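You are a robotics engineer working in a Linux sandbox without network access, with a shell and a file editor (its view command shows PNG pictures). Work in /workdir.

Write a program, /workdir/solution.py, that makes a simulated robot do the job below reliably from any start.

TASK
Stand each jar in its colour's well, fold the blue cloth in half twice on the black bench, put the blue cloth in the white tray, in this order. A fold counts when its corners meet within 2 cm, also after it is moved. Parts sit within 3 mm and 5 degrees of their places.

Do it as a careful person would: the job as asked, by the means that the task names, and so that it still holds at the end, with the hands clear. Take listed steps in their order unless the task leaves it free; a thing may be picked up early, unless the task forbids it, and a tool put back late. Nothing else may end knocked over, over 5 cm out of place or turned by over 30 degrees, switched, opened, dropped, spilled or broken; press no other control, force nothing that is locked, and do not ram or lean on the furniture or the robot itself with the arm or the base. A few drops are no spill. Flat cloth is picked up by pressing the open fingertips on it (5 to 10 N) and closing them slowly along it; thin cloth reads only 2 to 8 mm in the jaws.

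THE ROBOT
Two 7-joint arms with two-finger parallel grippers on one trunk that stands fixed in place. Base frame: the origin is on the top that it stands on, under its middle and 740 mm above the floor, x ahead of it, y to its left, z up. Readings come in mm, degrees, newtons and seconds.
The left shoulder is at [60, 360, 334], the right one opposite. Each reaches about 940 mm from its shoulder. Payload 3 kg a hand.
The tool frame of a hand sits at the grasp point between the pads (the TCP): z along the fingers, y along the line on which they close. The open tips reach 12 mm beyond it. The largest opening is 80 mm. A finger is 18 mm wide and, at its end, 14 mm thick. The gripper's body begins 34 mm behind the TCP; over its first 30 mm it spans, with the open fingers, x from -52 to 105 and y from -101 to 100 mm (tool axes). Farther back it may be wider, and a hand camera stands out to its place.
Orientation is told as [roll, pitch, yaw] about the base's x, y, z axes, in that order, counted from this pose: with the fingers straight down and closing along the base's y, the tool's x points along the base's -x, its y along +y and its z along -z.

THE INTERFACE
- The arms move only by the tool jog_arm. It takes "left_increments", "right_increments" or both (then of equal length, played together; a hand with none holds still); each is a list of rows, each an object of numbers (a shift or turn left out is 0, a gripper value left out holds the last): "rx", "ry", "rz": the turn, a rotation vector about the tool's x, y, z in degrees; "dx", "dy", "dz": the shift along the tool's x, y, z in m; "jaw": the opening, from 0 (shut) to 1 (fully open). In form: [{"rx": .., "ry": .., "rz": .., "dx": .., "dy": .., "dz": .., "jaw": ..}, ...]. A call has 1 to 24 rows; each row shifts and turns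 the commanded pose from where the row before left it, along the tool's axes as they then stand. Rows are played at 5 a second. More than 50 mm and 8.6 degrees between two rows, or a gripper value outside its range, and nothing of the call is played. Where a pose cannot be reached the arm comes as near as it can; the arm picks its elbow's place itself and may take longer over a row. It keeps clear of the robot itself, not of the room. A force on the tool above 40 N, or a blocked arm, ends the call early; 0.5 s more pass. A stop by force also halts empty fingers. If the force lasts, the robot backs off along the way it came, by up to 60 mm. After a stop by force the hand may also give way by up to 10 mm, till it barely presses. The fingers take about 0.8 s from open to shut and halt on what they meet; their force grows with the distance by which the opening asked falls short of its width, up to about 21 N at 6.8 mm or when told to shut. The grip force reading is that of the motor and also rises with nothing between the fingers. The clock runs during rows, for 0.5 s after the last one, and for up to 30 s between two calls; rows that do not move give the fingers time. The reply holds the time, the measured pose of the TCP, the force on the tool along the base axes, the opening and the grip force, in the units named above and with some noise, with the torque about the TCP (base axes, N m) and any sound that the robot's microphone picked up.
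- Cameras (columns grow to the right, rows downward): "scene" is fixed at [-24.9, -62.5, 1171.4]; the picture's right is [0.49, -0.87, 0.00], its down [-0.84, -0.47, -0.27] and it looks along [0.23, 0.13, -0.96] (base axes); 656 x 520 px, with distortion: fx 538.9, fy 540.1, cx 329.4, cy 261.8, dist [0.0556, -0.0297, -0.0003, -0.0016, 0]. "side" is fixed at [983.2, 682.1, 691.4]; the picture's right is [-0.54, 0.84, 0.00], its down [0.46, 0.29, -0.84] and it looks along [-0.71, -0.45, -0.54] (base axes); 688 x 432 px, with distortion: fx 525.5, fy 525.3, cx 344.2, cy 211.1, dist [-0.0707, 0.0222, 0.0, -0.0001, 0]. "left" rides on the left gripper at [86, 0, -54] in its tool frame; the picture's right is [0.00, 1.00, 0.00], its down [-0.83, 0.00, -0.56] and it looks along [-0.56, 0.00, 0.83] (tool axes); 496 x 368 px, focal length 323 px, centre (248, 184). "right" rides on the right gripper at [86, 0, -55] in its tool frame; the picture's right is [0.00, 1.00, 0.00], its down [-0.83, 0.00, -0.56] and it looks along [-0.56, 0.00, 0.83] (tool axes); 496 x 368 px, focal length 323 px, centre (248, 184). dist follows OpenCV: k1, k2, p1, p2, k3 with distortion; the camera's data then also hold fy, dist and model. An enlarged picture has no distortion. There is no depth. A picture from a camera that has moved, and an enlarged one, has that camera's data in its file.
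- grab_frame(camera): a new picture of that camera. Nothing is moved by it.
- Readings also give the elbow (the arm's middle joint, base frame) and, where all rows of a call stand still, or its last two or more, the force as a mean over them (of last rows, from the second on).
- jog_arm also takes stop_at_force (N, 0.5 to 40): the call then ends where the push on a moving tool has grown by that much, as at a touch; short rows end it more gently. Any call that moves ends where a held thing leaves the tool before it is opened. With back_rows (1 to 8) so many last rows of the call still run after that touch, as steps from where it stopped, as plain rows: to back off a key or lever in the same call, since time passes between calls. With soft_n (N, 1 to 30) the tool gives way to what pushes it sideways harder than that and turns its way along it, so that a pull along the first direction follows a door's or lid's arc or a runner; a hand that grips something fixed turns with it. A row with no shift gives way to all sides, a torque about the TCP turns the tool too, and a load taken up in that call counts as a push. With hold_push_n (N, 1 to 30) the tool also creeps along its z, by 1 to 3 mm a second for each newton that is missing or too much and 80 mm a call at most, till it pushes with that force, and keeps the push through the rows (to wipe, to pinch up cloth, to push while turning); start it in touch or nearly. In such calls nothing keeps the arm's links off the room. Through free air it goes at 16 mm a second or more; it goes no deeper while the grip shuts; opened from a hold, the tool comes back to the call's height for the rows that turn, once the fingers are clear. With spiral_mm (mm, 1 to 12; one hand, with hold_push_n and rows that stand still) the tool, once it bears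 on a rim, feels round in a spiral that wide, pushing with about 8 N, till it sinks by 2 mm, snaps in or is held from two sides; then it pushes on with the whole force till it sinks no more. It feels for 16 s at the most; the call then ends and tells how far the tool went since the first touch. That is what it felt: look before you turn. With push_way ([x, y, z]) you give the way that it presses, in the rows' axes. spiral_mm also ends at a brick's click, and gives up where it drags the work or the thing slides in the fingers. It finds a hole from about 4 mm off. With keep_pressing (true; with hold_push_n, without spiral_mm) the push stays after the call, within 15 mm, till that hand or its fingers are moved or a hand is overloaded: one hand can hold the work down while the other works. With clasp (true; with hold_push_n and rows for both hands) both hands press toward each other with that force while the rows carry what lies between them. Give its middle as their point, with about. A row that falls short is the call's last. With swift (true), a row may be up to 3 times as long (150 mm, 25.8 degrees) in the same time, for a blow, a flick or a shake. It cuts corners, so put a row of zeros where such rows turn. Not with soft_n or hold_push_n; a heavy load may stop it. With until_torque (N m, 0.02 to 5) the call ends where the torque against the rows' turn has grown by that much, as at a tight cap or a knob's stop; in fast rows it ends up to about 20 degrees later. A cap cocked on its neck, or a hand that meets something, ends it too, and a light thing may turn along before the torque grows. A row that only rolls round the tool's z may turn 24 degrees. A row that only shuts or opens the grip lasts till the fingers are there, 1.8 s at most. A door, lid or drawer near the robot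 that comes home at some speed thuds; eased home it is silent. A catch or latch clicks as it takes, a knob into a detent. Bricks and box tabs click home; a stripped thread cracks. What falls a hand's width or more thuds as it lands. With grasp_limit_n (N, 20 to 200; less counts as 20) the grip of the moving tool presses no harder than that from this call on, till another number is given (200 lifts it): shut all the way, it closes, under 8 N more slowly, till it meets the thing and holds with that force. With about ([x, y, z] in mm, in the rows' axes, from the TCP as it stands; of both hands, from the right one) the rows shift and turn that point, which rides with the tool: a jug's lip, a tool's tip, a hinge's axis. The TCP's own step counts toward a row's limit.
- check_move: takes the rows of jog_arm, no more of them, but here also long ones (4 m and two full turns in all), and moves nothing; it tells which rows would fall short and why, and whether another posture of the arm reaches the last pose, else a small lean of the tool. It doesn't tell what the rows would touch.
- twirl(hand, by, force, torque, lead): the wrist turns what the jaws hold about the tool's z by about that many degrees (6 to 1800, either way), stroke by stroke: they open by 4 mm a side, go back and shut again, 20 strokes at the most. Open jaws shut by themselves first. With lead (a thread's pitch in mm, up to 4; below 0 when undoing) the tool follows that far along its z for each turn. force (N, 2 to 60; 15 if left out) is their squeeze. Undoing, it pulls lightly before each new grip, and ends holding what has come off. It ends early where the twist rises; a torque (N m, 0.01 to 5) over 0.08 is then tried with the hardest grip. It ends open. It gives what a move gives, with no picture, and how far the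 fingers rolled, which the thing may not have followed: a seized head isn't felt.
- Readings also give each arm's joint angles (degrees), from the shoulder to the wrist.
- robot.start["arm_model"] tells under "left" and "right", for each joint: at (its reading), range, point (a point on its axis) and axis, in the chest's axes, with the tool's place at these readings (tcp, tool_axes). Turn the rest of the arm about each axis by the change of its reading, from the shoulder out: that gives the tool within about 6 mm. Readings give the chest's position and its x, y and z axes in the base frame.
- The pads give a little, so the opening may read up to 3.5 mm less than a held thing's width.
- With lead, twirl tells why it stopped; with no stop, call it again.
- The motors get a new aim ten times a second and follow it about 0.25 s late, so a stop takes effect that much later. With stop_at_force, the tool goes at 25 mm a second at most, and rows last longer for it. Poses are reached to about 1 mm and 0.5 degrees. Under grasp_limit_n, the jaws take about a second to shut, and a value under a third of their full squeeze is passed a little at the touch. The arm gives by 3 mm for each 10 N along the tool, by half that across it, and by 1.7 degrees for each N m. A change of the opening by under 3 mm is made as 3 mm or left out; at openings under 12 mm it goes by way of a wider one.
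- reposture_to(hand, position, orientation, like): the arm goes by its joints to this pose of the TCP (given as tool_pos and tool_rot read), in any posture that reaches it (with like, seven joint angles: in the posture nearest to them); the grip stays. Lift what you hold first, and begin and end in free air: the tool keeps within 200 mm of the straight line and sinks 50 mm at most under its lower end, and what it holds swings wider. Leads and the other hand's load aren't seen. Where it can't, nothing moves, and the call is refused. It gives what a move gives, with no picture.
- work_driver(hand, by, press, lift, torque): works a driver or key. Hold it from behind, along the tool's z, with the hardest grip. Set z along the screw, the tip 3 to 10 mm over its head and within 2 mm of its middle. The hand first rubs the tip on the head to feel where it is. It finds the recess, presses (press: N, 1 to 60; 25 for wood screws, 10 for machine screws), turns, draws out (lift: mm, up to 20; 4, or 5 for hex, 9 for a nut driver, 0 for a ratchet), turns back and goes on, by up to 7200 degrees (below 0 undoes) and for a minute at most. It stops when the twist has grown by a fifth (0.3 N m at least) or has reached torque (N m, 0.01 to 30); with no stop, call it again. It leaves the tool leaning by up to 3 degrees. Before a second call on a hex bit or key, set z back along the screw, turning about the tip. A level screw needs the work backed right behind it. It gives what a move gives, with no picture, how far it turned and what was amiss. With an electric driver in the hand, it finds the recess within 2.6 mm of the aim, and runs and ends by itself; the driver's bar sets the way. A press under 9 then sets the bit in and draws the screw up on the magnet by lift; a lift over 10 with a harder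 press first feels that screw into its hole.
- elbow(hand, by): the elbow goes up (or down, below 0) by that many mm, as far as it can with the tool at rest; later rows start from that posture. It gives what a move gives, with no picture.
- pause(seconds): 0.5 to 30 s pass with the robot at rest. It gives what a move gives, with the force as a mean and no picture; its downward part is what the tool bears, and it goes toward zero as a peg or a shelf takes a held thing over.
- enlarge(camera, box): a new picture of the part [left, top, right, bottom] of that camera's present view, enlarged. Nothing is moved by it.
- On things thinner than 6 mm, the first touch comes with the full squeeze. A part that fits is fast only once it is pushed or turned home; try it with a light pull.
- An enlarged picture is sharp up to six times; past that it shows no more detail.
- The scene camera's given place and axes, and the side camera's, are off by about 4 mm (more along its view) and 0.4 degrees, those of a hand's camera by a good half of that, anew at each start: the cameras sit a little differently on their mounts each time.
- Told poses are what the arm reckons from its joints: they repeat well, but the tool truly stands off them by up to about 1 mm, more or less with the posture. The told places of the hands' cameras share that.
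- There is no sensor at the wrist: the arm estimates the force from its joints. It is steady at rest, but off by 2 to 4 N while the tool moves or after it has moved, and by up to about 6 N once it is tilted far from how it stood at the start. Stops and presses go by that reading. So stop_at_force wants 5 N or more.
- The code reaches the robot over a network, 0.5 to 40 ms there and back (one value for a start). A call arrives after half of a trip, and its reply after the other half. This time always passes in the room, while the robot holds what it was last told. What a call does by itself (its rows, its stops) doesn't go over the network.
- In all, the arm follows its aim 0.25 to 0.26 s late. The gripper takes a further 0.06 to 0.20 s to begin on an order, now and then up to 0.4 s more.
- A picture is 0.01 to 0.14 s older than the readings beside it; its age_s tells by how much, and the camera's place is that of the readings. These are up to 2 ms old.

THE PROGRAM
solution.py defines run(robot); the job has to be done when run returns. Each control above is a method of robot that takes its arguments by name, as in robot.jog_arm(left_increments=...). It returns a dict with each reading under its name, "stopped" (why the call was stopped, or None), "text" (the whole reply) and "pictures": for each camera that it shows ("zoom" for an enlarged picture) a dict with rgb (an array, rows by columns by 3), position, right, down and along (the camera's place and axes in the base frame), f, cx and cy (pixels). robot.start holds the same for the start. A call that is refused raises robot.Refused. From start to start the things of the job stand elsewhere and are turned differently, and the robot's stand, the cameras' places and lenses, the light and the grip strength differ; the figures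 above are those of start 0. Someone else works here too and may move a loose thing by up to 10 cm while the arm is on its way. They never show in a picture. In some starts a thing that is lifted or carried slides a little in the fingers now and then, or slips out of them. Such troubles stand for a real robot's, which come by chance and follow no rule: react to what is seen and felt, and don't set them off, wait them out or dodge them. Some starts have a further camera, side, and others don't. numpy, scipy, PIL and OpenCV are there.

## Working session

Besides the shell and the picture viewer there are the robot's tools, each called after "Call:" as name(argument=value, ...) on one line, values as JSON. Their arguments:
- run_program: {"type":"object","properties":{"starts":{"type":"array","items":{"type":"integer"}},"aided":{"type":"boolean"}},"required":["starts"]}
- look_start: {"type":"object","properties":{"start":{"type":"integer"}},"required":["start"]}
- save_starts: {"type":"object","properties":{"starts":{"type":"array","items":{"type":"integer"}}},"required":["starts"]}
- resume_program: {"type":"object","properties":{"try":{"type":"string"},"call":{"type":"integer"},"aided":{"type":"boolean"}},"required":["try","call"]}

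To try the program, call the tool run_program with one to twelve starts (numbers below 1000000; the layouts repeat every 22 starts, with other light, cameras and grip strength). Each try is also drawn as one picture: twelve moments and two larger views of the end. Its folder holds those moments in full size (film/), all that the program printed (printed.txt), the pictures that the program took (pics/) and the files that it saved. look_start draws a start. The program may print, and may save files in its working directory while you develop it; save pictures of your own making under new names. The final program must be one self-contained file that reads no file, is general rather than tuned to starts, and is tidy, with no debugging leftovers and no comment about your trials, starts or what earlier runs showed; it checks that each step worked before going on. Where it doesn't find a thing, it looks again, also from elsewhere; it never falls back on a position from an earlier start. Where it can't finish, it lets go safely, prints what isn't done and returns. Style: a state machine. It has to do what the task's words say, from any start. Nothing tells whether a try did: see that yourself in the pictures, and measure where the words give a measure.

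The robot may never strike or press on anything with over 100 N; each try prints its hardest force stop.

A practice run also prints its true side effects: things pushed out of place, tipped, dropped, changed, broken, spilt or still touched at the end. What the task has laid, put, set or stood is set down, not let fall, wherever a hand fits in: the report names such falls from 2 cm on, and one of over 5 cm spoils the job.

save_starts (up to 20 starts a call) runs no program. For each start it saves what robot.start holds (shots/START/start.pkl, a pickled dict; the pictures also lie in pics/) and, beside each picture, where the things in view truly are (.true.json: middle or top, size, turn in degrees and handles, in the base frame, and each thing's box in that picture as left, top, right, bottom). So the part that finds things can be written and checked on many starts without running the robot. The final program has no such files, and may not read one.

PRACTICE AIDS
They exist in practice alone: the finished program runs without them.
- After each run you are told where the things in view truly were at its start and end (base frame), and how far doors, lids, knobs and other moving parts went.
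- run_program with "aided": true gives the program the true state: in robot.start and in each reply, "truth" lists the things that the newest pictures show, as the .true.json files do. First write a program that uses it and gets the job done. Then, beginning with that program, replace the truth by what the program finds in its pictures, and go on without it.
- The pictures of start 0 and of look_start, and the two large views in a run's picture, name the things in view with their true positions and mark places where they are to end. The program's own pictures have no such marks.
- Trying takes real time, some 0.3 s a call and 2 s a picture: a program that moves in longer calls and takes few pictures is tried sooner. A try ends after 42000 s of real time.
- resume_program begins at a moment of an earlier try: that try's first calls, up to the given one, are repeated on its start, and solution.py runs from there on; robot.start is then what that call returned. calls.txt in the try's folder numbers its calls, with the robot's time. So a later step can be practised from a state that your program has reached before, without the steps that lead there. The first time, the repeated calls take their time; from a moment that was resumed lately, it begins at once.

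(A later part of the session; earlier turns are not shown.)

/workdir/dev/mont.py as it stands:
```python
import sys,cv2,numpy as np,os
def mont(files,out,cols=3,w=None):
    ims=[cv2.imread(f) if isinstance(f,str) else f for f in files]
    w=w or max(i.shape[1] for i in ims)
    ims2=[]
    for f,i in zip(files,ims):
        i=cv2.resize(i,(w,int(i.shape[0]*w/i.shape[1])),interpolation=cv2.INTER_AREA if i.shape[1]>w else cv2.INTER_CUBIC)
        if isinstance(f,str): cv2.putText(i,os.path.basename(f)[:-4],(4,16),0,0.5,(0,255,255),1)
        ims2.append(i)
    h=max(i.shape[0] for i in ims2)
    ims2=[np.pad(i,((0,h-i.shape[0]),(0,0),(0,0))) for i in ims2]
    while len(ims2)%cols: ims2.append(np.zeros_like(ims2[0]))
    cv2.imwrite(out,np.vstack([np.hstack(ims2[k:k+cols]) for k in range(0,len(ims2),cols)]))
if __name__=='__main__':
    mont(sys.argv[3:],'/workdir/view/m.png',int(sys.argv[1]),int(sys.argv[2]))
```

```bash
mkdir -p /workdir/src; cd /workdir; cat > src/10_head.py <<'EOF'
"""Stand the jars in their wells, fold the blue cloth twice and put it in the tray.

Lengths are mm, angles degrees, and places are in the robot's base frame, whose z = 0 is the
bench top. The job is a state machine (class Job): every state does one step, checks it and
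names the state that follows.
"""
import math
from collections import Counter, namedtuple

import cv2
import numpy as np
from scipy.optimize import least_squares
from scipy.spatial.transform import Rotation, Slerp

HANDS = ("left", "right")
OTHER = {"left": "right", "right": "left"}
SIDE = {"left": 1.0, "right": -1.0}

FULL_OPENING = 80.0
TIP = 12.0                                   # how far the fingertips reach beyond the TCP
CAMERA_PLACE = np.array([86.0, 0.0, -54.0])  # of a hand's camera, in tool axes
CAMERA_LEAN = 34.0                           # the tool's pitch at which it looks straight down
UP = np.array([0.0, 0.0, 1.0])

HUES = {"green": 123.0, "yellow": 49.0, "red": 2.0, "purple": 271.0, "blue": 214.0}
JAR_COLOURS = ("green", "yellow", "red", "purple")
JAR_HEIGHT, LID_HEIGHT, LID_RADIUS = 44.0, 12.0, 17.0
HOLDER_TOP, RING_RADIUS = 24.0, 24.0
JAR_GRIP_Z, JAR_CARRY_Z = 38.0, 100.0


class Trouble(Exception):
    """A step did not go as meant; the state machine lets go and starts that part afresh."""


# ---------------------------------------------------------------- geometry

Pose = namedtuple("Pose", "p R")


def attitude(yaw=0.0, pitch=0.0, roll=0.0):
    """The tool's axes as columns; all zero is fingers down, closing along the base's y."""
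    turn = Rotation.from_euler("xyz", [roll, pitch, yaw], degrees=True)
    return turn.as_matrix() @ np.diag([-1.0, 1.0, -1.0])


def at(xy, z, R):
    return Pose(np.array([xy[0], xy[1], z], float), R)


def shifted(pose, by):
    return Pose(pose.p + by, pose.R)


def norm(v):
    return float(np.linalg.norm(v))


def unit(v):
    return np.asarray(v, float) / max(norm(v), 1e-9)


def heading(v):
    return math.degrees(math.atan2(v[1], v[0]))


def towards(angle):
    return np.array([math.cos(math.radians(angle)), math.sin(math.radians(angle))])


def wrapped(angle):
    return (angle + 180.0) % 360.0 - 180.0


def angle_between(R, S):
    return math.degrees(Rotation.from_matrix(R.T @ S).magnitude())


def looking_at(point, distance, yaw, pitch=CAMERA_LEAN):
    """The tool pose whose camera has the point in the middle of its picture."""
    R = attitude(yaw, pitch)
    lean = math.radians(CAMERA_LEAN)
    along = R @ np.array([-math.sin(lean), 0.0, math.cos(lean)])
    return Pose(np.asarray(point, float) - distance * along - R @ CAMERA_PLACE, R)


def circle(centre, radius, axis=UP, count=48):
    first = unit(np.cross(axis, [0.36, 0.48, 0.8]))
    angles = np.linspace(0, 2 * np.pi, count, endpoint=False)[:, None]
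    return centre + radius * (np.cos(angles) * first + np.sin(angles) * np.cross(axis, first))


EOF
cat > src/20_view.py <<'EOF'
# ---------------------------------------------------------------- pictures

class View:
    """One picture with its camera; `fix` corrects the camera's told place and axes."""

    def __init__(self, picture, fix=np.zeros(6)):
        self.picture = picture
        self.rgb = picture["rgb"]
        self.size = np.array(self.rgb.shape[1::-1])
        self.focal = np.array([picture["f"], picture.get("fy", picture["f"])])
        self.middle = np.array([picture["cx"], picture["cy"]]) - 0.5
        self.dist = np.asarray(picture.get("dist", np.zeros(5)), float)
        axes = np.column_stack([picture["right"], picture["down"], picture["along"]])
        self.place = np.asarray(picture["position"], float) + axes @ fix[:3]
        self.axes = axes @ Rotation.from_rotvec(fix[3:], degrees=True).as_matrix()
        self._hsv = None

    def project(self, points):
        local = (np.atleast_2d(points) - self.place) @ self.axes
        flat = local[:, :2] / np.maximum(local[:, 2:], 1e-3)
        if self.dist.any():
            rays = np.column_stack([flat, np.ones(len(flat))])
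            flat = cv2.projectPoints(rays, np.zeros(3), np.zeros(3), np.eye(3), self.dist)[0][:, 0]
        return self.middle + self.focal * flat

    def rays(self, pixels):
        flat = (np.atleast_2d(pixels).astype(float) - self.middle) / self.focal
        if self.dist.any():
            flat = cv2.undistortPoints(flat[:, None], np.eye(3), self.dist)[:, 0]
        return np.column_stack([flat, np.ones(len(flat))]) @ self.axes.T

    def on_level(self, pixels, z):
        """Where the rays through these pixels meet the level plane at height z."""
        rays = self.rays(pixels)
        return self.place + rays * ((z - self.place[2]) / np.minimum(rays[:, 2], -1e-3))[:, None]

    def shows(self, pixels, margin=1.0):
        return np.all((pixels >= margin) & (pixels <= self.size - 1 - margin), axis=-1)

    @property
    def hsv(self):
        """Hue, saturation and value after the colour cast is taken out."""
        if self._hsv is None:
            rgb = cv2.GaussianBlur(self.rgb.astype(np.float32), (0, 0), 0.6)
            pixels = rgb[::3, ::3].reshape(-1, 3)
            high, low = pixels.max(1), pixels.min(1)
            grey = pixels[(high - low < 0.35 * high) & (high > 30) & (high < 235)]
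            cast = np.median(grey / grey.mean(1, keepdims=True), 0) if len(grey) > 50 else 1.0
            self._hsv = cv2.cvtColor((rgb / cast / 255).astype(np.float32), cv2.COLOR_RGB2HSV)
        return self._hsv

    def mask(self, colour):
        hue, saturation, value = np.moveaxis(self.hsv, 2, 0)
        near = np.abs(wrapped(hue - HUES[colour])) < 22
        if colour == "blue":
            return near & (saturation > 0.3) & (saturation * value > 0.05)
        return near & (saturation > 0.22) & (saturation * value > 0.09)

    def outlines(self, colour, least=12):
        mask = cv2.morphologyEx(self.mask(colour).astype(np.uint8), cv2.MORPH_CLOSE, np.ones((3, 3)))
        found, _ = cv2.findContours(mask, cv2.RETR_EXTERNAL, cv2.CHAIN_APPROX_NONE)
        return [c[:, 0].astype(float) for c in found if len(c) >= least]

    def value_at(self, points):
        pixels = self.project(points)
        pixels = np.rint(pixels[self.shows(pixels)]).astype(int)
        return self.hsv[pixels[:, 1], pixels[:, 0]]


FAN = np.array([towards(a) for a in range(0, 360, 10)])


def fit_outline(view, outline, model, guess):
    """Fits a convex shape, model(parameters) -> points, to an outline by its extent in all
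    directions. Returns the parameters and the misfit in mm that most directions stay within."""
    reach = outline @ FAN.T
    free = view.shows(outline[reach.argmax(0)])
    if free.sum() < len(FAN) / 2:
        return np.asarray(guess, float), math.inf
    seen = reach.max(0)[free] + 0.2
    scale = norm(model(guess).mean(0) - view.place) / view.focal[0]

    def misfit(parameters):
        return ((view.project(model(parameters)) @ FAN[free].T).max(0) - seen) * scale

    fit = least_squares(misfit, guess, loss="cauchy", f_scale=0.5 + 0.5 * scale, max_nfev=30)
    return fit.x, float(np.percentile(np.abs(fit.fun), 75)) / max(1.0, scale)


def lid_points(top, axis=UP):
    return np.vstack([circle(top, LID_RADIUS - 0.6, axis), circle(top - axis, LID_RADIUS, axis),
                      circle(top - LID_HEIGHT * axis, LID_RADIUS, axis)])


def find_ring(view, colour):
    """The middle of that colour's well, or None."""
    best, least = None, 0.8
    for outline in view.outlines(colour, 30):
        guess = view.on_level(outline, HOLDER_TOP).mean(0)[:2]
        xy, misfit = fit_outline(view, outline, lambda q: circle([q[0], q[1], HOLDER_TOP], q[2]),
                                 [*guess, RING_RADIUS])
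        if misfit < least and abs(xy[2] - RING_RADIUS) < 1.8 and view.shows(outline).all():
            best, least = xy[:2], misfit
    return best


def find_lid(view, colour, top=JAR_HEIGHT):
    """The axis of that colour's jar if it stands upright with its top at that height."""
    best, least = None, 1.5
    for outline in view.outlines(colour):
        guess = view.on_level(outline, top - LID_HEIGHT / 2).mean(0)[:2]
        xy, misfit = fit_outline(view, outline, lambda q: lid_points(np.array([*q, top])), guess)
        if misfit < least:
            best, least = xy, misfit
    return best


def calibrated(pictures):
    """The correction of a hand's camera that makes its views of the wells agree."""
    sightings = []
    for picture in pictures:
        view = View(picture)
        for colour in JAR_COLOURS:
            xy = find_ring(view, colour)
            if xy is not None:
                sightings.append((colour, picture, xy, view.project([*xy, HOLDER_TOP])))
    colours = sorted({s[0] for s in sightings})
    if len(sightings) < len(colours) + 4:
        return None

    def misfit(q):
        wells = dict(zip(colours, q[6:].reshape(-1, 2)))
        gaps = [View(picture, q[:6]).on_level(pixel, HOLDER_TOP)[0, :2] - wells[colour]
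                for colour, picture, _, pixel in sightings]
        return np.concatenate([np.ravel(gaps) / 0.5, q[:3] / 2.5, q[3:6] / 0.25])

    guess = [np.mean([s[2] for s in sightings if s[0] == c], 0) for c in colours]
    fit = least_squares(misfit, np.concatenate([np.zeros(6), *guess]))
    return fit.x[:6] if np.abs(fit.fun).max() < 4 else None


EOF
cat > src/30_arms.py <<'EOF'
# ---------------------------------------------------------------- moving

def increment(start, end):
    shift = start.R.T @ (end.p - start.p) / 1000.0
    turn = Rotation.from_matrix(start.R.T @ end.R).as_rotvec(degrees=True)
    return dict(zip(("dx", "dy", "dz", "rx", "ry", "rz"), map(float, (*shift, *turn))))


def between(start, end, count):
    shares = np.arange(1, count + 1) / count
    turns = Slerp([0, 1], Rotation.from_matrix([start.R, end.R]))(shares).as_matrix()
    return [Pose(start.p + s * (end.p - start.p), R) for s, R in zip(shares, turns)]


class Arms:
    """Both arms and their cameras, driven by poses in the base frame."""

    def __init__(self, robot):
        self.robot = robot
        self.readings = dict(robot.start)
        self.aim = {hand: self.pose(hand) for hand in HANDS}
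        self.fix = {}

    def pose(self, hand):
        roll, pitch, yaw = self.readings[hand + "_tool_rot"]
        return Pose(np.array(self.readings[hand + "_tool_pos"], float), attitude(yaw, pitch, roll))

    def opening(self, hand):
        return self.readings[hand + "_opening"]

    def note(self, reply):
        """Keeps a reply's readings; an aim that was not reached gives way to the true pose."""
        self.readings.update(reply)
        for hand in HANDS:
            pose, aim = self.pose(hand), self.aim[hand]
            if norm(pose.p - aim.p) > 1.5 or angle_between(pose.R, aim.R) > 0.8:
                self.aim[hand] = pose
        DEV.reply(self, reply)  # DEV
        return reply["stopped"]

    def look(self, camera):
        reply = self.robot.grab_frame(camera=camera)
        DEV.picture(self, camera, reply)  # DEV
        return View(reply["pictures"][camera], self.fix.get(camera, np.zeros(6)))

    def can_reach(self, ways):
        """Whether each hand in {hand: [poses]} can follow its way from where it is."""
        rows = {hand + "_increments": [increment(a, b) for a, b in zip([self.aim[hand]] + way, way)]
                for hand, way in ways.items()}
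        reply = self.robot.check_move(**rows)
        DEV.log("   check", reply["text"][:150]) if "short" in reply["text"] else None  # DEV
        return not any("fall short" in key for key in reply)

    def play(self, ways, step=48.0, opening=None, **options):
        """Takes the hands together through their poses, at most `step` mm a row.
        Returns why the robot stopped early, or None."""
        tracks = {hand: [self.aim[hand]] for hand in ways}
        for leg in zip(*ways.values()):
            ends = dict(zip(ways, leg))
            count = max(max(norm(end.p - tracks[hand][-1].p) / step,
                            angle_between(end.R, tracks[hand][-1].R) / 8.4)
                        for hand, end in ends.items())
            for hand, end in ends.items():
                tracks[hand] += between(tracks[hand][-1], end, max(1, math.ceil(count - 1e-6)))
        rows = {hand: [increment(a, b) for a, b in zip(track, track[1:])]
                for hand, track in tracks.items()}
        if opening is not None:
            for hand in rows:
                rows[hand][0]["jaw"] = opening / FULL_OPENING
        total = len(next(iter(rows.values())))
        for first in range(0, total, 24):
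            last = min(first + 24, total)
            for hand in rows:
                self.aim[hand] = tracks[hand][last]
            call = {hand + "_increments": rows[hand][first:last] for hand in rows}
            stopped = self.note(self.robot.jog_arm(**call, **options))
            if stopped:
                return stopped
            if any(norm(self.pose(hand).p - tracks[hand][last].p) > 8 for hand in rows):
                return "fell short"
        return None

    def move(self, ways, **options):
        stopped = self.play(ways, **options)
        if stopped:
            raise Trouble("a move ended early: %s" % stopped)

    def go(self, hand, *poses, **options):
        self.move({hand: list(poses)}, **options)

    def feel(self, hand, pose, force):
        """Moves gently towards the pose; tells whether something was met on the way."""
        return bool(self.play({hand: [pose]}, step=5.0, stop_at_force=force))

    def grip(self, opening, *hands):
        rows = {hand + "_increments": [{"jaw": opening / FULL_OPENING}] for hand in hands}
        self.note(self.robot.jog_arm(**rows))

    def wait(self, seconds):
        self.note(self.robot.pause(seconds=seconds))


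EOF
cat > dev/devlog.py <<'EOF'
import pickle, time, numpy as np
class _Dev:
    def __init__(s):
        s.f=open('log.txt','w',buffering=1); s.n=0; s.t=time.time(); s.truth={}; s.pk=open('pics.pkl','wb')
    def log(s,*a):
        with np.printoptions(precision=1,suppress=True,linewidth=200): print(*a,file=s.f)
    def reply(s,arms,r):
        t=time.time(); L=arms.readings
        s.log('  t%.1f (%.0fs)'%(L['clock'],t-s.t),*[f"{h[0].upper()} {np.round(L[h+'_tool_pos']).astype(int).tolist()}{np.round(L[h+'_tool_rot']).astype(int).tolist()} F{np.round(L[h+'_wrist_force']).astype(int).tolist()} o{L[h+'_opening']} q{np.round(L[h+'_joint angles']).astype(int).tolist()}".replace(', ',',') for h in ('left','right')],r['stopped'] or '', *[f'{k}={r[k]}' for k in r if 'sound' in k or 'short' in k or 'heard' in k]); s.t=t
    def picture(s,arms,cam,r):
        for t in r.get('truth',[]): s.truth[t['name']]=t
        pickle.dump(dict(cam=cam,pic=r['pictures'][cam],fix=arms.fix.get(cam,np.zeros(6)),truth=r.get('truth'),read={k:v for k,v in arms.readings.items() if k.startswith(('left_','right_','clock'))}),s.pk); s.pk.flush()
        c=[t for t in r.get('truth',[]) if 'cloth' in t['name']]
        s.log('  pic',s.n,cam,*([np.array(c[0]['own_corners']).astype(int).tolist(),c[0]['top_z'],c[0]['lies_open']] if c else [])); s.n+=1
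DEV=_Dev()
EOF
cat > dev/build.py <<'EOF'
import sys,glob,re
final='final' in sys.argv
extra=[a for a in sys.argv[1:] if a.endswith('.py')]
txt=''.join(open(f).read() for f in sorted(glob.glob('/workdir/src/*.py')))
if final:
    txt=''.join(l for l in txt.splitlines(True) if not l.rstrip().endswith('# DEV'))
else:
    txt=txt.replace('HANDS = (','import sys; sys.path.insert(0,"/workdir/dev")\nfrom devlog import DEV\nHANDS = (',1)
    for e in extra: txt+='\n\n'+open(e).read()
open('/workdir/solution.py','w').write(txt.rstrip()+'\n')
compile(txt,'solution.py','exec')
EOF
cat > dev/lib.py <<'EOF'
import glob,pickle,sys,types
import numpy as np
class _N:
    truth={}
    def __getattr__(s,k): return lambda *a,**k: None
S=types.ModuleType('S'); S.DEV=_N()
exec(compile(''.join(open(f).read() for f in sorted(glob.glob('/workdir/src/*.py'))),'src','exec'),S.__dict__)
def pics(run):
    out=[]
    with open(run+'/pics.pkl','rb') as f:
        while True:
            try: out.append(pickle.load(f))
            except Exception: return out
def view(d): return S.View(d['pic'],d['fix'])
EOF
cat > dev/t_lid.py <<'EOF'
from lib import *
import time
C=dict(rough='purple',coarse='red',medium='yellow',fine='green')
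for f in sorted(glob.glob('/workdir/runs/006_*/data.pkl')):
    D=pickle.load(open(f,'rb'))
    t=time.time(); fix=S.calibrated([d[2] for d in D[1:6]]); print(f[-20:],fix.round(2),time.time()-t)
    for tag,c,pic,pose,truth in D[1:2]+D[6:]:
        v=S.View(pic,fix); o=[]
        for t in truth:
            if 'jar' in t['name'] and v.shows(v.project(np.array(t['centre'])+[0,0,22]),10)[0]:
                xy=S.find_lid(v,C[t['name'].split()[0]])
                o.append(None if xy is None else (xy-t['centre'][:2]).round(1).tolist())
        print('  ',tag[:12],o,end='')
    print()
EOF
cd dev; python3 t_lid.py
```

```text
/006_start0/data.pkl [-0.04 -1.07  2.15 -0.15 -0.16 -0.07] 0.19818782806396484
   survey [[0.9, 0.3], None, None, [0.0, -0.9]]   hover rough  [[0.8, -0.2]]   hover coarse [[0.2, -0.2]]   hover medium [[-0.2, -1.7]]   hover fine p [[-0.1, -1.7]]
006_start13/data.pkl [-0.5  -0.62 -0.69 -0.08 -0.01  0.02] 0.20906615257263184
   survey [None, None, None, [-0.8, 0.1]]   hover rough  [[0.8, -0.7], [0.6, -0.7]]   hover coarse [[-0.3, -0.3]]   hover medium [[-0.9, -0.2]]   hover fine p [[-0.2, -0.7], [0.1, -0.7]]
006_start18/data.pkl [ 0.73 -0.67  3.62 -0.   -0.04 -0.01] 0.18663597106933594
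   survey [[-1.1, -0.9], [-0.3, -0.6], None]   hover rough  [[-0.5, -0.0], [-0.9, -0.0]]   hover coarse [None, [-0.4, 0.9]]   hover medium [[0.1, 0.5]]   hover fine p [[0.6, 0.2]]
/006_start2/data.pkl [ 1.91  0.54 -0.1  -0.16  0.33  0.04] 0.20024490356445312
   survey [[-0.1, -1.2], None, None, [-1.4, -1.2]]   hover rough  [[-0.2, -0.8]]   hover coarse [[-0.7, -0.6]]   hover medium [[-1.3, -0.5]]   hover fine p [[-1.1, -1.2]]
006_start20/data.pkl [ 1.36  2.82  1.14 -0.08  0.12  0.07] 0.17880582809448242
   survey [[0.5, -0.4], [0.5, -0.5], None, [1.9, 0.1]]   hover rough  [[0.8, 0.6]]   hover coarse [[-0.1, -0.1], None]   hover medium [[-0.1, -0.0]]   hover fine p [[-0.5, 0.3], [1.2, 0.6]]
006_start21/data.pkl [-2.08 -0.81  3.4  -0.02 -0.15 -0.18] 0.19063091278076172
   survey [[-1.3, 1.0], [-1.4, -0.3], None, [0.9, 0.7]]   hover rough  [[-0.2, 1.1], None, None]   hover coarse [[-0.5, 0.0]]   hover medium [[-0.4, 0.2], [-0.9, 0.6]]   hover fine p [[0.4, 0.5]]
/006_start4/data.pkl [ 0.48 -1.86 -3.62  0.23 -0.15  0.07] 0.16243672370910645
   survey [[-0.9, 0.6], None, None, [0.2, -0.1]]   hover rough  [[1.0, -0.4], [-0.3, -0.5]]   hover coarse [[0.2, 0.5]]   hover medium [[0.0, 0.5], [0.5, 0.2]]   hover fine p [[0.1, 0.5]]
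/006_start9/data.pkl [-0.23  0.18 -5.03  0.21 -0.   -0.03] 0.1806328296661377
   survey [[0.0, -2.5], None, None, [0.4, -2.4]]   hover rough  [[0.5, -1.5], [1.1, -1.4]]   hover coarse [[0.7, -0.7]]   hover medium [[0.5, -1.5]]   hover fine p [[1.1, -1.5]]
```

```bash
cd /workdir/dev; cat > t_lid2.py <<'EOF'
from lib import *
import cv2
from mont import mont
C=dict(rough='purple',coarse='red',medium='yellow',fine='green')
ims=[]
for f in sorted(glob.glob('/workdir/runs/006_*/data.pkl'))[:3]:
    D=pickle.load(open(f,'rb'))
    fix=S.calibrated([d[2] for d in D[1:6]])
    for tag,c,pic,pose,truth in D[1:2]+D[6:8]:
        v=S.View(pic,fix)
        for t in truth:
            if 'jar' in t['name'] and v.shows(v.project(np.array(t['centre'])+[0,0,22]),25)[0]:
                col=C[t['name'].split()[0]]; uv=v.project(np.array(t['centre'])+[0,0,12])[0]
                o=min(v.outlines(col),key=lambda o:np.linalg.norm(o.mean(0)-uv))
                m=lambda q: np.vstack([S.circle(np.array([q[0],q[1],44]),q[2]),S.circle(np.array([q[0],q[1],44-q[3]]),q[2])])
                q,e=S.fit_outline(v,o,m,[*t['centre'][:2],17,12]); q2,e2=S.fit_outline(v,o,lambda q:S.lid_points(np.array([*q,44])),t['centre'][:2])
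                print(tag[:6],col,(q-[*t['centre'][:2],0,0]).round(1),round(e,2),round(e2,2))
                k=10 if tag=='survey' else 4; r=100//k
                im=cv2.resize(v.rgb[:,:,::-1],None,fx=k,fy=k,interpolation=cv2.INTER_NEAREST)
                cv2.polylines(im,[((o+.5)*k).astype(np.int32)],True,(255,255,255),1)
                cv2.polylines(im,[cv2.convexHull(((v.project(S.lid_points(np.array([*q2,44])))+.5)*k).astype(np.int32))],True,(255,255,0),1)
                im=np.pad(im,((200,200),(200,200),(0,0))); x,y=(uv*k).astype(int)+200
                ims.append(im[y-200:y+200,x-200:x+200].copy())
mont(ims[:12],'/workdir/view/m.png',6,260)
EOF
python3 t_lid2.py
```

```text
survey purple [ 0.2 -0.9 18.1  1. ] 0.18 0.68
survey red [ 0.6 -1.3 19.1  6.2] 0.2 1.64
survey yellow [ 0.9 -0.4 19.5  7.8] 0.21 2.41
survey green [ 0.8 -1.5 18.  -0. ] 0.2 0.71
hover  purple [ 0.2 -0.8 17.2  8.2] 0.1 0.25
hover  red [-0.2 -0.9 17.6  8.1] 0.17 0.64
survey purple [ 0.4 -0.7 18.4  6.4] 0.2 1.59
survey yellow [ 0.3  1.5 19.8  0.8] 0.21 2.91
survey green [ 0.5 -0.8 18.4  0. ] 0.2 0.96
hover  purple [ 0.2 -1.2 16.9  8.3] 0.1 0.27
hover  green [ 0.8 -1.7 17.2  9.1] 0.18 0.21
hover  red [-0.9 -0.3 17.5  3.5] 0.19 0.59
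survey purple [-0.2 -0.  17.8  5.8] 0.21 0.54
survey red [ 0.   0.8 18.5  9.3] 0.25 1.43
survey yellow [ 0.6  0.5 18.8  9.6] 0.21 2.22
hover  purple [-1.1 -0.5 17.3  8.3] 0.11 0.36
hover  red [-1.   0.7 17.5  9.2] 0.11 0.69
hover  purple [ 4.3 -1.9 11.8 18.6] 3.01 10.17
hover  red [-0.9  0.7 17.7  9.5] 0.1 0.79
```

View /workdir/view/m.png

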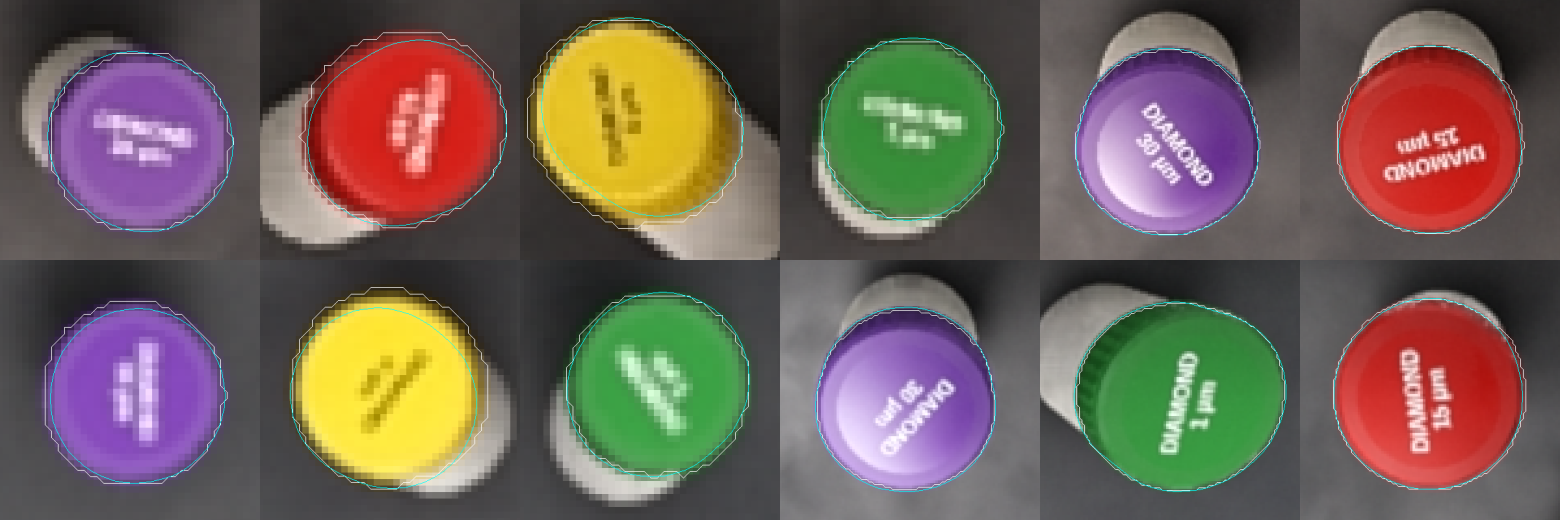

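```bash
cd /workdir; python3 - <<'EOF'
import re
s=open('src/20_view.py').read()
a=s.index('def fit_outline'); b=s.index('def calibrated')
s=s[:a]+'''def fit_outline(view, outline, model, guess):
    """Fits a convex shape, model(parameters) -> points, to an outline by its extent in all
    directions. Returns the parameters and the misfit in mm that most directions stay within."""
    reach = outline @ FAN.T
    free = view.shows(outline[reach.argmax(0)])
    if free.sum() < len(FAN) / 2:
        return np.asarray(guess, float), math.inf
    seen = reach.max(0)[free]
    scale = norm(model(guess).mean(0) - view.place) / view.focal[0]

    def misfit(q):
        bleed = 0.6 + 1.4 * math.tanh(q[-1])  # of the colour past the true edge, in pixels
        gaps = (view.project(model(q[:-1])) @ FAN[free].T).max(0) + bleed - seen
        return np.append(gaps * scale, 0.3 * q[-1])

    fit = least_squares(misfit, [*guess, 0.0], loss="cauchy", f_scale=0.5 + 0.5 * scale, max_nfev=30)
    return fit.x[:-1], float(np.percentile(np.abs(fit.fun[:-1]), 75)) / max(1.0, scale)


def best_fit(view, colour, height, model, tolerance):
    """The place of the patch of that colour that fits model(xy) best, or None."""
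    best = None
    for outline in view.outlines(colour):
        xy, misfit = fit_outline(view, outline, model, view.on_level(outline, height).mean(0)[:2])
        if misfit < tolerance:
            best, tolerance = xy, misfit
    return best


def lid_points(top, axis=UP):
    return np.vstack([circle(top, LID_RADIUS - 0.6, axis), circle(top - axis, LID_RADIUS, axis),
                      circle(top - LID_HEIGHT * axis, LID_RADIUS, axis)])


def find_ring(view, colour):
    """The middle of that colour's well, or None."""
    return best_fit(view, colour, HOLDER_TOP, lambda xy: circle([*xy, HOLDER_TOP], RING_RADIUS), 0.7)


def find_lid(view, colour, top=JAR_HEIGHT):
    """The axis of that colour's jar if it stands upright with its top at that height."""
    return best_fit(view, colour, top, lambda xy: lid_points(np.array([*xy, top])), 1.2)


'''+s[b:]
s=s.replace('''            if xy is not None:
                sightings''','''            if xy is not None and view.shows(view.project(circle([*xy, HOLDER_TOP], RING_RADIUS))).all():
                sightings''')
open('src/20_view.py','w').write(s)
s=open('src/10_head.py').read().replace('44.0, 12.0, 17.0','44.0, 10.0, 17.0')
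open('src/10_head.py','w').write(s)
EOF
cd dev; python3 t_lid.py | cut -c1-250 | head -8
cd ..; cat > dev/x1.py <<'EOF'
PARK = {"left": at((470, 450), 520, attitude(0)), "right": at((470, -450), 520, attitude(0))}
def run(robot):
    A=Arms(robot)
    A.move({"left":[at((440,200),360,attitude(-20,34))],"right":[at((440,-110),360,attitude(0,34))]})
    v=A.look('right')
    wells={c:find_ring(v,c) for c in JAR_COLOURS}; jars={c:find_lid(v,c) for c in JAR_COLOURS}
    DEV.log(wells,jars)
    W=[w for w in wells.values() if w is not None]
    mid=np.append(np.mean(W,0),24)
    A.go('right',PARK['right'])
    P=[]
    for yaw,pitch,d in ((-30,34,260),(-80,30,200),(-130,15,200)):
        p=looking_at(mid,d,yaw,pitch)
        if A.can_reach({'left':[p]}):
            A.go('left',p); P.append(A.look('left').picture)
    A.fix['left']=calibrated(P); DEV.log('fix',A.fix)
    wells={c:np.mean([w for w in [find_ring(View(p,A.fix['left']),c) for p in P] if w is not None],0) for c in JAR_COLOURS}
    DEV.log(wells)
    names=dict(purple='rough',red='coarse',yellow='medium',green='fine')
    for k,c in enumerate(JAR_COLOURS):
        xy=jars[c] if jars[c] is not None else np.array(DEV.truth[names[c]+' paste jar']['centre'][:2])
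        for yaw in (-90,-60,-120,-30,-150,0):
            R=attitude(yaw); Rw=attitude(-120)
            if A.can_reach({'left':[at(A.aim['left'].p,130,A.aim['left'].R),at(xy,130,R),at(xy,38,R),at(xy,100,R),at(wells[c],100,Rw),at(wells[c],40,Rw)]}): break
        else:
            DEV.log('NO WAY',c); continue
        A.go('left',at(A.aim['left'].p,130,A.aim['left'].R),at(xy,130,R),at(xy,80,R),opening=60)
        xy=find_lid(A.look('left'),c); DEV.log(c,xy)
        if xy is None: continue
        A.go('left',at(xy,60,R)); A.feel('left',at(xy,38,R),8)
        v=A.look('left'); DEV.log('between',find_lid(v,c))
        A.grip(0,'left'); A.look('left')
        A.go('left',at(xy,100,R)); A.look('left')
        w=wells[c]+[[0,0],[1.5,0],[0,2.5],[3.5,0]][k]
        A.go('left',at(w,100,Rw),at(w,75,Rw)); v=A.look('left'); DEV.log('ring',find_ring(v,c))
        A.go('left',at(w,66,Rw)); A.feel('left',at(w,34,Rw),7); A.look('left')
        if A.pose('left').p[2]>52:
            A.note(robot.jog_arm(left_increments=[{}]*3,hold_push_n=8,spiral_mm=6)); DEV.log(A.readings['text'][-400:]); A.look('left')
        A.grip(46,'left')
        A.go('left',at(A.pose('left').p,130,Rw)); A.look('left')
        DEV.log({k:(t['centre'],t['tilt']) for k,t in DEV.truth.items() if 'jar' in k})
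EOF
python3 dev/build.py dev/x1.py
```

```text
/006_start0/data.pkl [-0.08 -1.01  2.18 -0.15 -0.16 -0.08] 0.2716636657714844
   survey [[0.8, 0.0], [0.1, -0.3], [0.3, -1.2], [0.2, -1.1]]   hover rough  [[0.7, -0.4]]   hover coarse [[0.1, -0.4]]   hover medium [[-0.1, -1.2]]   hover fine p [[0.2, -1.2]]
006_start13/data.pkl [-0.51 -0.6  -0.67 -0.08 -0.01  0.02] 0.28511667251586914
   survey [[0.3, -0.6], [0.8, 0.3], [-0.4, 0.4], [-0.6, -0.0]]   hover rough  [[0.6, -0.9], [0.7, -1.1]]   hover coarse [[-0.5, -0.3]]   hover medium [[-1.2, -0.4]]   hover fine p [[-0.8, -0.8], [-0.1, -0.9]]
006_start18/data.pkl [ 0.63 -0.51  3.72  0.01 -0.04 -0.03] 0.27785372734069824
   survey [[-0.8, -0.7], [-0.2, 0.4], [0.7, 0.7]]   hover rough  [[-0.5, -0.2], [-0.7, 0.3]]   hover coarse [None, [-0.4, 0.8]]   hover medium [[0.3, 0.5]]   hover fine p [[0.6, 0.0]]
/006_start2/data.pkl [ 1.89  0.57 -0.07 -0.15  0.33  0.04] 0.2554953098297119
   survey [[-0.2, -0.9], [-0.7, -0.6], [-0.9, -0.1], [-1.2, -1.3]]   hover rough  [[-0.4, -0.9]]   hover coarse [[-0.9, -0.7]]   hover medium [[-1.5, -0.5]]   hover fine p [[-1.2, -1.4]]
```

Call:
run_program(starts=[0,2,4,9,13,18,20,21,1,3,5,6], aided=true)

```text
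start 0: the program ran to its end; ended at 76 s after 92 calls; force stops 0; side effects: none; picture: runs/007_start0/film.png
truly, at the start (base frame, mm): rough paste jar middle [458.0, -19.0, 22.0], turned 77.0 degrees; coarse paste jar middle [306.0, 77.0, 22.0], turned -15.0 degrees; medium paste jar middle [220.0, -320.0, 22.0], turned -169.0 degrees; fine paste jar middle [330.0, -69.0, 22.0], turned 76.0 degrees; blue cloth middle [294.0, 280.0, 19.0], its own corners [[286.0, 163.0, 1.0], [239.0, 288.0, 1.0], [284.0, 389.0, 1.0], [322.0, 305.0, 61.0]], 26% lying open; black bench top [150.0, 200.0, 0.0], turned 90.0 degrees; tray top [339.0, 538.0, 4.0], turned 101.0 degrees; white tray middle [339.0, 538.0, 15.0], turned 101.0 degrees; paste holder middle [200.0, -120.0, 12.0], turned 90.0 degrees
truly, at the end (base frame, mm): rough paste jar middle [196.0, -210.0, 28.0], turned 47.0 degrees; coarse paste jar middle [196.0, -150.0, 28.0], turned -43.0 degrees; medium paste jar middle [196.0, -89.0, 28.0], turned -139.0 degrees; fine paste jar middle [196.0, -30.0, 28.0], turned 46.0 degrees; blue cloth middle [294.0, 280.0, 19.0], its own corners [[286.0, 163.0, 1.0], [239.0, 288.0, 1.0], [284.0, 389.0, 1.0], [322.0, 305.0, 61.0]], 26% lying open; black bench top [150.0, 200.0, 0.0], turned 90.0 degrees; tray top [339.0, 538.0, 4.0], turned 101.0 degrees; paste holder middle [200.0, -120.0, 12.0], turned 90.0 degrees

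start 2: the program crashed; ended at 11 s after 10 calls; force stops 0; side effects: none; picture: runs/007_start2/film.png
truly, at the start (base frame, mm): rough paste jar middle [489.0, -231.0, 22.0], turned -152.0 degrees; coarse paste jar middle [383.0, -220.0, 22.0], turned 175.0 degrees; medium paste jar middle [315.0, -358.0, 22.0], turned 173.0 degrees; fine paste jar middle [324.0, -114.0, 22.0], turned 96.0 degrees; blue cloth middle [288.0, 226.0, 20.0], its own corners [[326.0, 103.0, 1.0], [266.0, 227.0, 1.0], [322.0, 335.0, 3.0], [256.0, 296.0, 43.0]], 21% lying open; black bench top [150.0, 150.0, 0.0], turned 90.0 degrees; tray top [296.0, 463.0, 4.0], turned 105.0 degrees; paste holder middle [200.0, -170.0, 12.0], turned 90.0 degrees
truly, at the end (base frame, mm): rough paste jar middle [489.0, -231.0, 22.0], turned -152.0 degrees; coarse paste jar middle [383.0, -220.0, 22.0], turned 175.0 degrees; medium paste jar middle [315.0, -358.0, 22.0], turned 173.0 degrees; fine paste jar middle [324.0, -114.0, 22.0], turned 96.0 degrees; blue cloth middle [288.0, 226.0, 20.0], its own corners [[326.0, 103.0, 1.0], [266.0, 227.0, 1.0], [322.0, 335.0, 3.0], [256.0, 296.0, 43.0]], 21% lying open; black bench top [150.0, 150.0, 0.0], turned 90.0 degrees; tray top [296.0, 463.0, 4.0], turned 105.0 degrees; paste holder middle [200.0, -170.0, 12.0], turned 90.0 degrees
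Traceback (most recent call last):
  File "solution.py", line 355, in run
    wells={c:np.mean([w for w in [find_ring(View(p,A.fix['left']),c) for p in P] if w is not None],0) for c in JAR_COLOURS}
                                            ~~~~^^^^^^^^^^^^^^^^^
  File "solution.py", line 108, in __init__
    self.place = np.asarray(picture["position"], float) + axes @ fix[:3]
                                                                 ~~~^^^^
TypeError: 'NoneType' object is not subscriptable

start 4: the program ran to its end; ended at 77 s after 86 calls; force stops 1, the hardest at 40 N; side effects: none; picture: runs/007_start4/film.png
truly, at the start (base frame, mm): rough paste jar middle [246.0, 75.0, 23.0], turned -139.0 degrees; coarse paste jar middle [296.0, -350.0, 22.0], turned -60.0 degrees; medium paste jar middle [317.0, 22.0, 22.0], turned -111.0 degrees; fine paste jar middle [426.0, -206.0, 22.0], turned 172.0 degrees; blue cloth middle [266.0, 177.0, 20.0], its own corners [[261.0, 82.0, 1.0], [228.0, 200.0, 1.0], [238.0, 293.0, 1.0], [267.0, 243.0, 26.0]], 24% lying open; black bench top [150.0, 150.0, 0.0], turned 90.0 degrees; tray top [305.0, 498.0, 4.0], turned 55.0 degrees
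truly, at the end (base frame, mm): rough paste jar middle [196.0, -259.0, 28.0], turned -169.0 degrees; coarse paste jar middle [196.0, -199.0, 28.0], turned -89.0 degrees; medium paste jar middle [197.0, -139.0, 28.0], turned -141.0 degrees; fine paste jar middle [196.0, -79.0, 28.0], turned 137.0 degrees; blue cloth middle [266.0, 177.0, 21.0], its own corners [[256.0, 79.0, 1.0], [228.0, 200.0, 1.0], [238.0, 293.0, 1.0], [267.0, 243.0, 26.0]], 24% lying open; black bench top [150.0, 150.0, 0.0], turned 90.0 degrees; tray top [305.0, 498.0, 4.0], turned 55.0 degrees; paste holder middle [200.0, -170.0, 12.0], turned 90.0 degrees

start 9: the program ran to its end; ended at 70 s after 86 calls; force stops 0; side effects: none; picture: runs/007_start9/film.png
truly, at the start (base frame, mm): rough paste jar middle [392.0, -279.0, 22.0], turned -111.0 degrees; coarse paste jar middle [370.0, -60.0, 22.0], turned -22.0 degrees; medium paste jar middle [212.0, 140.0, 22.0], turned -49.0 degrees; fine paste jar middle [316.0, -295.0, 22.0], turned -88.0 degrees; blue cloth middle [299.0, 249.0, 21.0], its own corners [[330.0, 136.0, 1.0], [271.0, 260.0, 1.0], [300.0, 352.0, 1.0], [256.0, 278.0, 39.0]], 19% lying open; black bench top [150.0, 200.0, 0.0], turned 90.0 degrees; tray top [237.0, 580.0, 4.0], turned 106.0 degrees
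truly, at the end (base frame, mm): rough paste jar middle [197.0, -210.0, 28.0], turned -141.0 degrees; coarse paste jar middle [197.0, -149.0, 28.0], turned -52.0 degrees; medium paste jar middle [197.0, -89.0, 28.0], turned -80.0 degrees; fine paste jar middle [196.0, -29.0, 28.0], turned -118.0 degrees; blue cloth middle [299.0, 249.0, 21.0], its own corners [[330.0, 136.0, 1.0], [271.0, 260.0, 1.0], [300.0, 352.0, 1.0], [256.0, 278.0, 39.0]], 19% lying open; black bench top [150.0, 200.0, 0.0], turned 90.0 degrees; tray top [237.0, 580.0, 4.0], turned 106.0 degrees; paste holder middle [200.0, -120.0, 12.0], turned 90.0 degrees

start 13: the program ran to its end; ended at 69 s after 88 calls; force stops 1, the hardest at 40 N; side effects: none; picture: runs/007_start13/film.png
truly, at the start (base frame, mm): rough paste jar middle [379.0, -88.0, 22.0], turned 0.0 degrees; coarse paste jar middle [198.0, -287.0, 22.0], turned -145.0 degrees; medium paste jar middle [334.0, -218.0, 22.0], turned -38.0 degrees; fine paste jar middle [310.0, -38.0, 22.0], turned -144.0 degrees; blue cloth middle [327.0, 195.0, 24.0], its own corners [[317.0, 86.0, 1.0], [287.0, 211.0, 1.0], [361.0, 308.0, 1.0], [311.0, 187.0, 51.0]], 20% lying open; black bench top [150.0, 200.0, 0.0], turned 90.0 degrees; tray top [363.0, 520.0, 4.0], turned 82.0 degrees; white tray middle [363.0, 520.0, 15.0], turned 82.0 degrees
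truly, at the end (base frame, mm): rough paste jar middle [197.0, -210.0, 28.0], turned -30.0 degrees; coarse paste jar middle [196.0, -149.0, 28.0], turned -145.0 degrees; medium paste jar middle [196.0, -90.0, 28.0], turned -67.0 degrees; fine paste jar middle [195.0, -30.0, 28.0], turned -174.0 degrees; blue cloth middle [327.0, 195.0, 24.0], its own corners [[317.0, 86.0, 1.0], [287.0, 211.0, 1.0], [361.0, 308.0, 1.0], [311.0, 187.0, 51.0]], 20% lying open; black bench top [150.0, 200.0, 0.0], turned 90.0 degrees; tray top [363.0, 520.0, 4.0], turned 82.0 degrees; paste holder middle [200.0, -120.0, 12.0], turned 90.0 degrees

start 18: the program ran to its end; ended at 80 s after 78 calls; force stops 1, the hardest at 40 N; side effects: none; picture: runs/007_start18/film.png
truly, at the start (base frame, mm): rough paste jar middle [277.0, -219.0, 22.0], turned -94.0 degrees; coarse paste jar middle [246.0, -307.0, 22.0], turned -79.0 degrees; medium paste jar middle [454.0, 29.0, 22.0], turned 46.0 degrees; fine paste jar middle [166.0, 131.0, 22.0], turned 53.0 degrees; blue cloth middle [359.0, 218.0, 21.0], its own corners [[336.0, 104.0, 1.0], [309.0, 231.0, 3.0], [375.0, 321.0, 1.0], [329.0, 242.0, 58.0]], 19% lying open; black bench top [150.0, 200.0, 0.0], turned 90.0 degrees; tray top [297.0, 576.0, 4.0], turned 87.0 degrees; white tray middle [297.0, 576.0, 15.0], turned 87.0 degrees
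truly, at the end (base frame, mm): rough paste jar middle [210.0, -210.0, 46.0], turned -125.0 degrees; coarse paste jar middle [195.0, -142.0, 28.0], turned -77.0 degrees; medium paste jar middle [195.0, -82.0, 28.0], turned 16.0 degrees; fine paste jar middle [166.0, 131.0, 22.0], turned 53.0 degrees; blue cloth middle [359.0, 218.0, 21.0], its own corners [[336.0, 104.0, 1.0], [309.0, 231.0, 3.0], [375.0, 321.0, 1.0], [329.0, 242.0, 58.0]], 19% lying open; black bench top [150.0, 200.0, 0.0], turned 90.0 degrees; tray top [297.0, 576.0, 4.0], turned 87.0 degrees; paste holder middle [199.0, -112.0, 12.0], turned 90.0 degrees

start 20: the program ran to its end; ended at 74 s after 90 calls; force stops 0; side effects: none; picture: runs/007_start20/film.png
truly, at the start (base frame, mm): rough paste jar middle [357.0, -147.0, 22.0], turned -139.0 degrees; coarse paste jar middle [343.0, 45.0, 22.0], turned 163.0 degrees; medium paste jar middle [212.0, -279.0, 22.0], turned -179.0 degrees; fine paste jar middle [438.0, 53.0, 22.0], turned -173.0 degrees; blue cloth middle [300.0, 273.0, 23.0], its own corners [[308.0, 160.0, 3.0], [275.0, 294.0, 1.0], [338.0, 380.0, 1.0], [261.0, 310.0, 43.0]], 19% lying open; black bench top [150.0, 200.0, 0.0], turned 90.0 degrees; tray top [327.0, 533.0, 4.0], turned 80.0 degrees; white tray middle [327.0, 533.0, 15.0], turned 80.0 degrees
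truly, at the end (base frame, mm): rough paste jar middle [197.0, -209.0, 28.0], turned -176.0 degrees; coarse paste jar middle [196.0, -149.0, 28.0], turned 133.0 degrees; medium paste jar middle [197.0, -89.0, 28.0], turned -178.0 degrees; fine paste jar middle [197.0, -29.0, 28.0], turned 161.0 degrees; blue cloth middle [300.0, 273.0, 23.0], its own corners [[308.0, 160.0, 3.0], [275.0, 294.0, 1.0], [338.0, 380.0, 1.0], [261.0, 310.0, 43.0]], 19% lying open; black bench top [150.0, 200.0, 0.0], turned 90.0 degrees; tray top [327.0, 533.0, 4.0], turned 80.0 degrees; paste holder middle [200.0, -119.0, 12.0], turned 90.0 degrees

start 21: the program ran to its end; ended at 95 s after 90 calls; force stops 0; side effects: none; picture: runs/007_start21/film.png
truly, at the start (base frame, mm): rough paste jar middle [357.0, -109.0, 22.0], turned 41.0 degrees; coarse paste jar middle [362.0, -319.0, 22.0], turned 70.0 degrees; medium paste jar middle [335.0, -24.0, 22.0], turned 173.0 degrees; fine paste jar middle [479.0, -167.0, 22.0], turned 72.0 degrees; blue cloth middle [354.0, 251.0, 27.0], its own corners [[350.0, 123.0, 1.0], [336.0, 265.0, 1.0], [414.0, 336.0, 1.0], [335.0, 333.0, 32.0]], 19% lying open; black bench top [150.0, 200.0, 0.0], turned 90.0 degrees; tray top [370.0, 554.0, 4.0], turned 81.0 degrees; white tray middle [370.0, 554.0, 15.0], turned 81.0 degrees
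truly, at the end (base frame, mm): rough paste jar middle [201.0, -207.0, 28.0], turned 11.0 degrees; coarse paste jar middle [199.0, -147.0, 28.0], turned 43.0 degrees; medium paste jar middle [198.0, -88.0, 28.0], turned 143.0 degrees; fine paste jar middle [197.0, -28.0, 28.0], turned 44.0 degrees; blue cloth middle [354.0, 251.0, 27.0], its own corners [[350.0, 123.0, 1.0], [336.0, 265.0, 1.0], [414.0, 336.0, 1.0], [335.0, 333.0, 32.0]], 19% lying open; black bench top [150.0, 200.0, 0.0], turned 90.0 degrees; tray top [370.0, 554.0, 4.0], turned 81.0 degrees; paste holder middle [203.0, -117.0, 12.0], turned 91.0 degrees

start 1: the program ran to its end; ended at 77 s after 92 calls; force stops 0; side effects: none; picture: runs/007_start1/film.png
truly, at the start (base frame, mm): rough paste jar middle [262.0, -353.0, 22.0], turned -28.0 degrees; coarse paste jar middle [475.0, -121.0, 22.0], turned -122.0 degrees; medium paste jar middle [258.0, 77.0, 22.0], turned -80.0 degrees; fine paste jar middle [428.0, -6.0, 22.0], turned 133.0 degrees; blue cloth middle [354.0, 193.0, 21.0], its own corners [[333.0, 72.0, 1.0], [316.0, 200.0, 1.0], [420.0, 287.0, 1.0], [416.0, 233.0, 49.0]], 22% lying open; black bench top [150.0, 200.0, 0.0], turned 90.0 degrees; tray top [295.0, 574.0, 4.0], turned 59.0 degrees
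truly, at the end (base frame, mm): rough paste jar middle [196.0, -210.0, 28.0], turned -28.0 degrees; coarse paste jar middle [196.0, -149.0, 28.0], turned -152.0 degrees; medium paste jar middle [196.0, -90.0, 28.0], turned -109.0 degrees; fine paste jar middle [196.0, -29.0, 28.0], turned 103.0 degrees; blue cloth middle [354.0, 193.0, 21.0], its own corners [[333.0, 72.0, 1.0], [316.0, 200.0, 1.0], [420.0, 287.0, 1.0], [416.0, 233.0, 49.0]], 22% lying open; black bench top [150.0, 200.0, 0.0], turned 90.0 degrees; tray top [295.0, 574.0, 4.0], turned 59.0 degrees; paste holder middle [200.0, -120.0, 12.0], turned 90.0 degrees

start 3: the program ran to its end; ended at 77 s after 88 calls; force stops 1, the hardest at 40 N; side effects: none; picture: runs/007_start3/film.png
truly, at the start (base frame, mm): rough paste jar middle [371.0, -95.0, 22.0], turned -80.0 degrees; coarse paste jar middle [446.0, -146.0, 22.0], turned 13.0 degrees; medium paste jar middle [338.0, -217.0, 22.0], turned 34.0 degrees; fine paste jar middle [271.0, 12.0, 22.0], turned -176.0 degrees; blue cloth middle [297.0, 198.0, 22.0], its own corners [[275.0, 81.0, 1.0], [271.0, 218.0, 1.0], [353.0, 297.0, 1.0], [248.0, 239.0, 26.0]], 19% lying open; black bench top [150.0, 200.0, 0.0], turned 90.0 degrees; tray top [331.0, 557.0, 4.0], turned 84.0 degrees; white tray middle [331.0, 557.0, 15.0], turned 84.0 degrees
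truly, at the end (base frame, mm): rough paste jar middle [196.0, -210.0, 28.0], turned -109.0 degrees; coarse paste jar middle [196.0, -149.0, 28.0], turned -17.0 degrees; medium paste jar middle [196.0, -90.0, 28.0], turned 3.0 degrees; fine paste jar middle [196.0, -29.0, 28.0], turned 155.0 degrees; blue cloth middle [297.0, 198.0, 22.0], its own corners [[275.0, 81.0, 1.0], [271.0, 218.0, 1.0], [353.0, 297.0, 1.0], [248.0, 239.0, 26.0]], 19% lying open; black bench top [150.0, 200.0, 0.0], turned 90.0 degrees; tray top [331.0, 557.0, 4.0], turned 84.0 degrees; paste holder middle [200.0, -120.0, 12.0], turned 90.0 degrees

start 5: the program ran to its end; ended at 71 s after 86 calls; force stops 1, the hardest at 40 N; side effects: none; picture: runs/007_start5/film.png
truly, at the start (base frame, mm): rough paste jar middle [280.0, -317.0, 22.0], turned 120.0 degrees; coarse paste jar middle [466.0, -224.0, 22.0], turned -179.0 degrees; medium paste jar middle [378.0, -10.0, 22.0], turned 118.0 degrees; fine paste jar middle [382.0, -102.0, 22.0], turned 131.0 degrees; blue cloth middle [263.0, 199.0, 22.0], its own corners [[306.0, 86.0, 1.0], [248.0, 208.0, 1.0], [272.0, 300.0, 1.0], [255.0, 261.0, 27.0]], 22% lying open; black bench top [150.0, 200.0, 0.0], turned 90.0 degrees; tray top [291.0, 564.0, 4.0], turned 98.0 degrees
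truly, at the end (base frame, mm): rough paste jar middle [197.0, -210.0, 28.0], turned 91.0 degrees; coarse paste jar middle [196.0, -149.0, 28.0], turned 151.0 degrees; medium paste jar middle [197.0, -90.0, 28.0], turned 88.0 degrees; fine paste jar middle [197.0, -30.0, 28.0], turned 101.0 degrees; blue cloth middle [263.0, 199.0, 22.0], its own corners [[306.0, 86.0, 1.0], [248.0, 208.0, 1.0], [272.0, 300.0, 1.0], [255.0, 261.0, 27.0]], 22% lying open; black bench top [150.0, 200.0, 0.0], turned 90.0 degrees; tray top [291.0, 564.0, 4.0], turned 98.0 degrees; paste holder middle [200.0, -120.0, 12.0], turned 90.0 degrees

start 6: the program ran to its end; ended at 76 s after 90 calls; force stops 0; side effects: none; picture: runs/007_start6/film.png
truly, at the start (base frame, mm): rough paste jar middle [280.0, -146.0, 22.0], turned 24.0 degrees; coarse paste jar middle [315.0, -81.0, 22.0], turned 101.0 degrees; medium paste jar middle [444.0, -36.0, 22.0], turned 101.0 degrees; fine paste jar middle [218.0, 76.0, 22.0], turned 147.0 degrees; blue cloth middle [285.0, 243.0, 23.0], its own corners [[232.0, 141.0, 1.0], [253.0, 272.0, 1.0], [371.0, 316.0, 1.0], [245.0, 281.0, 27.0]], 19% lying open; black bench top [150.0, 200.0, 0.0], turned 90.0 degrees; tray top [261.0, 575.0, 4.0], turned 99.0 degrees; white tray middle [261.0, 575.0, 15.0], turned 99.0 degrees; paste holder middle [200.0, -120.0, 12.0], turned 90.0 degrees
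truly, at the end (base frame, mm): rough paste jar middle [197.0, -210.0, 28.0], turned -6.0 degrees; coarse paste jar middle [196.0, -149.0, 28.0], turned 71.0 degrees; medium paste jar middle [197.0, -90.0, 28.0], turned 72.0 degrees; fine paste jar middle [196.0, -30.0, 28.0], turned 117.0 degrees; blue cloth middle [285.0, 243.0, 23.0], its own corners [[232.0, 141.0, 1.0], [253.0, 272.0, 1.0], [371.0, 316.0, 1.0], [245.0, 281.0, 27.0]], 19% lying open; black bench top [150.0, 200.0, 0.0], turned 90.0 degrees; tray top [261.0, 575.0, 4.0], turned 99.0 degrees; paste holder middle [200.0, -120.0, 12.0], turned 90.0 degrees
```

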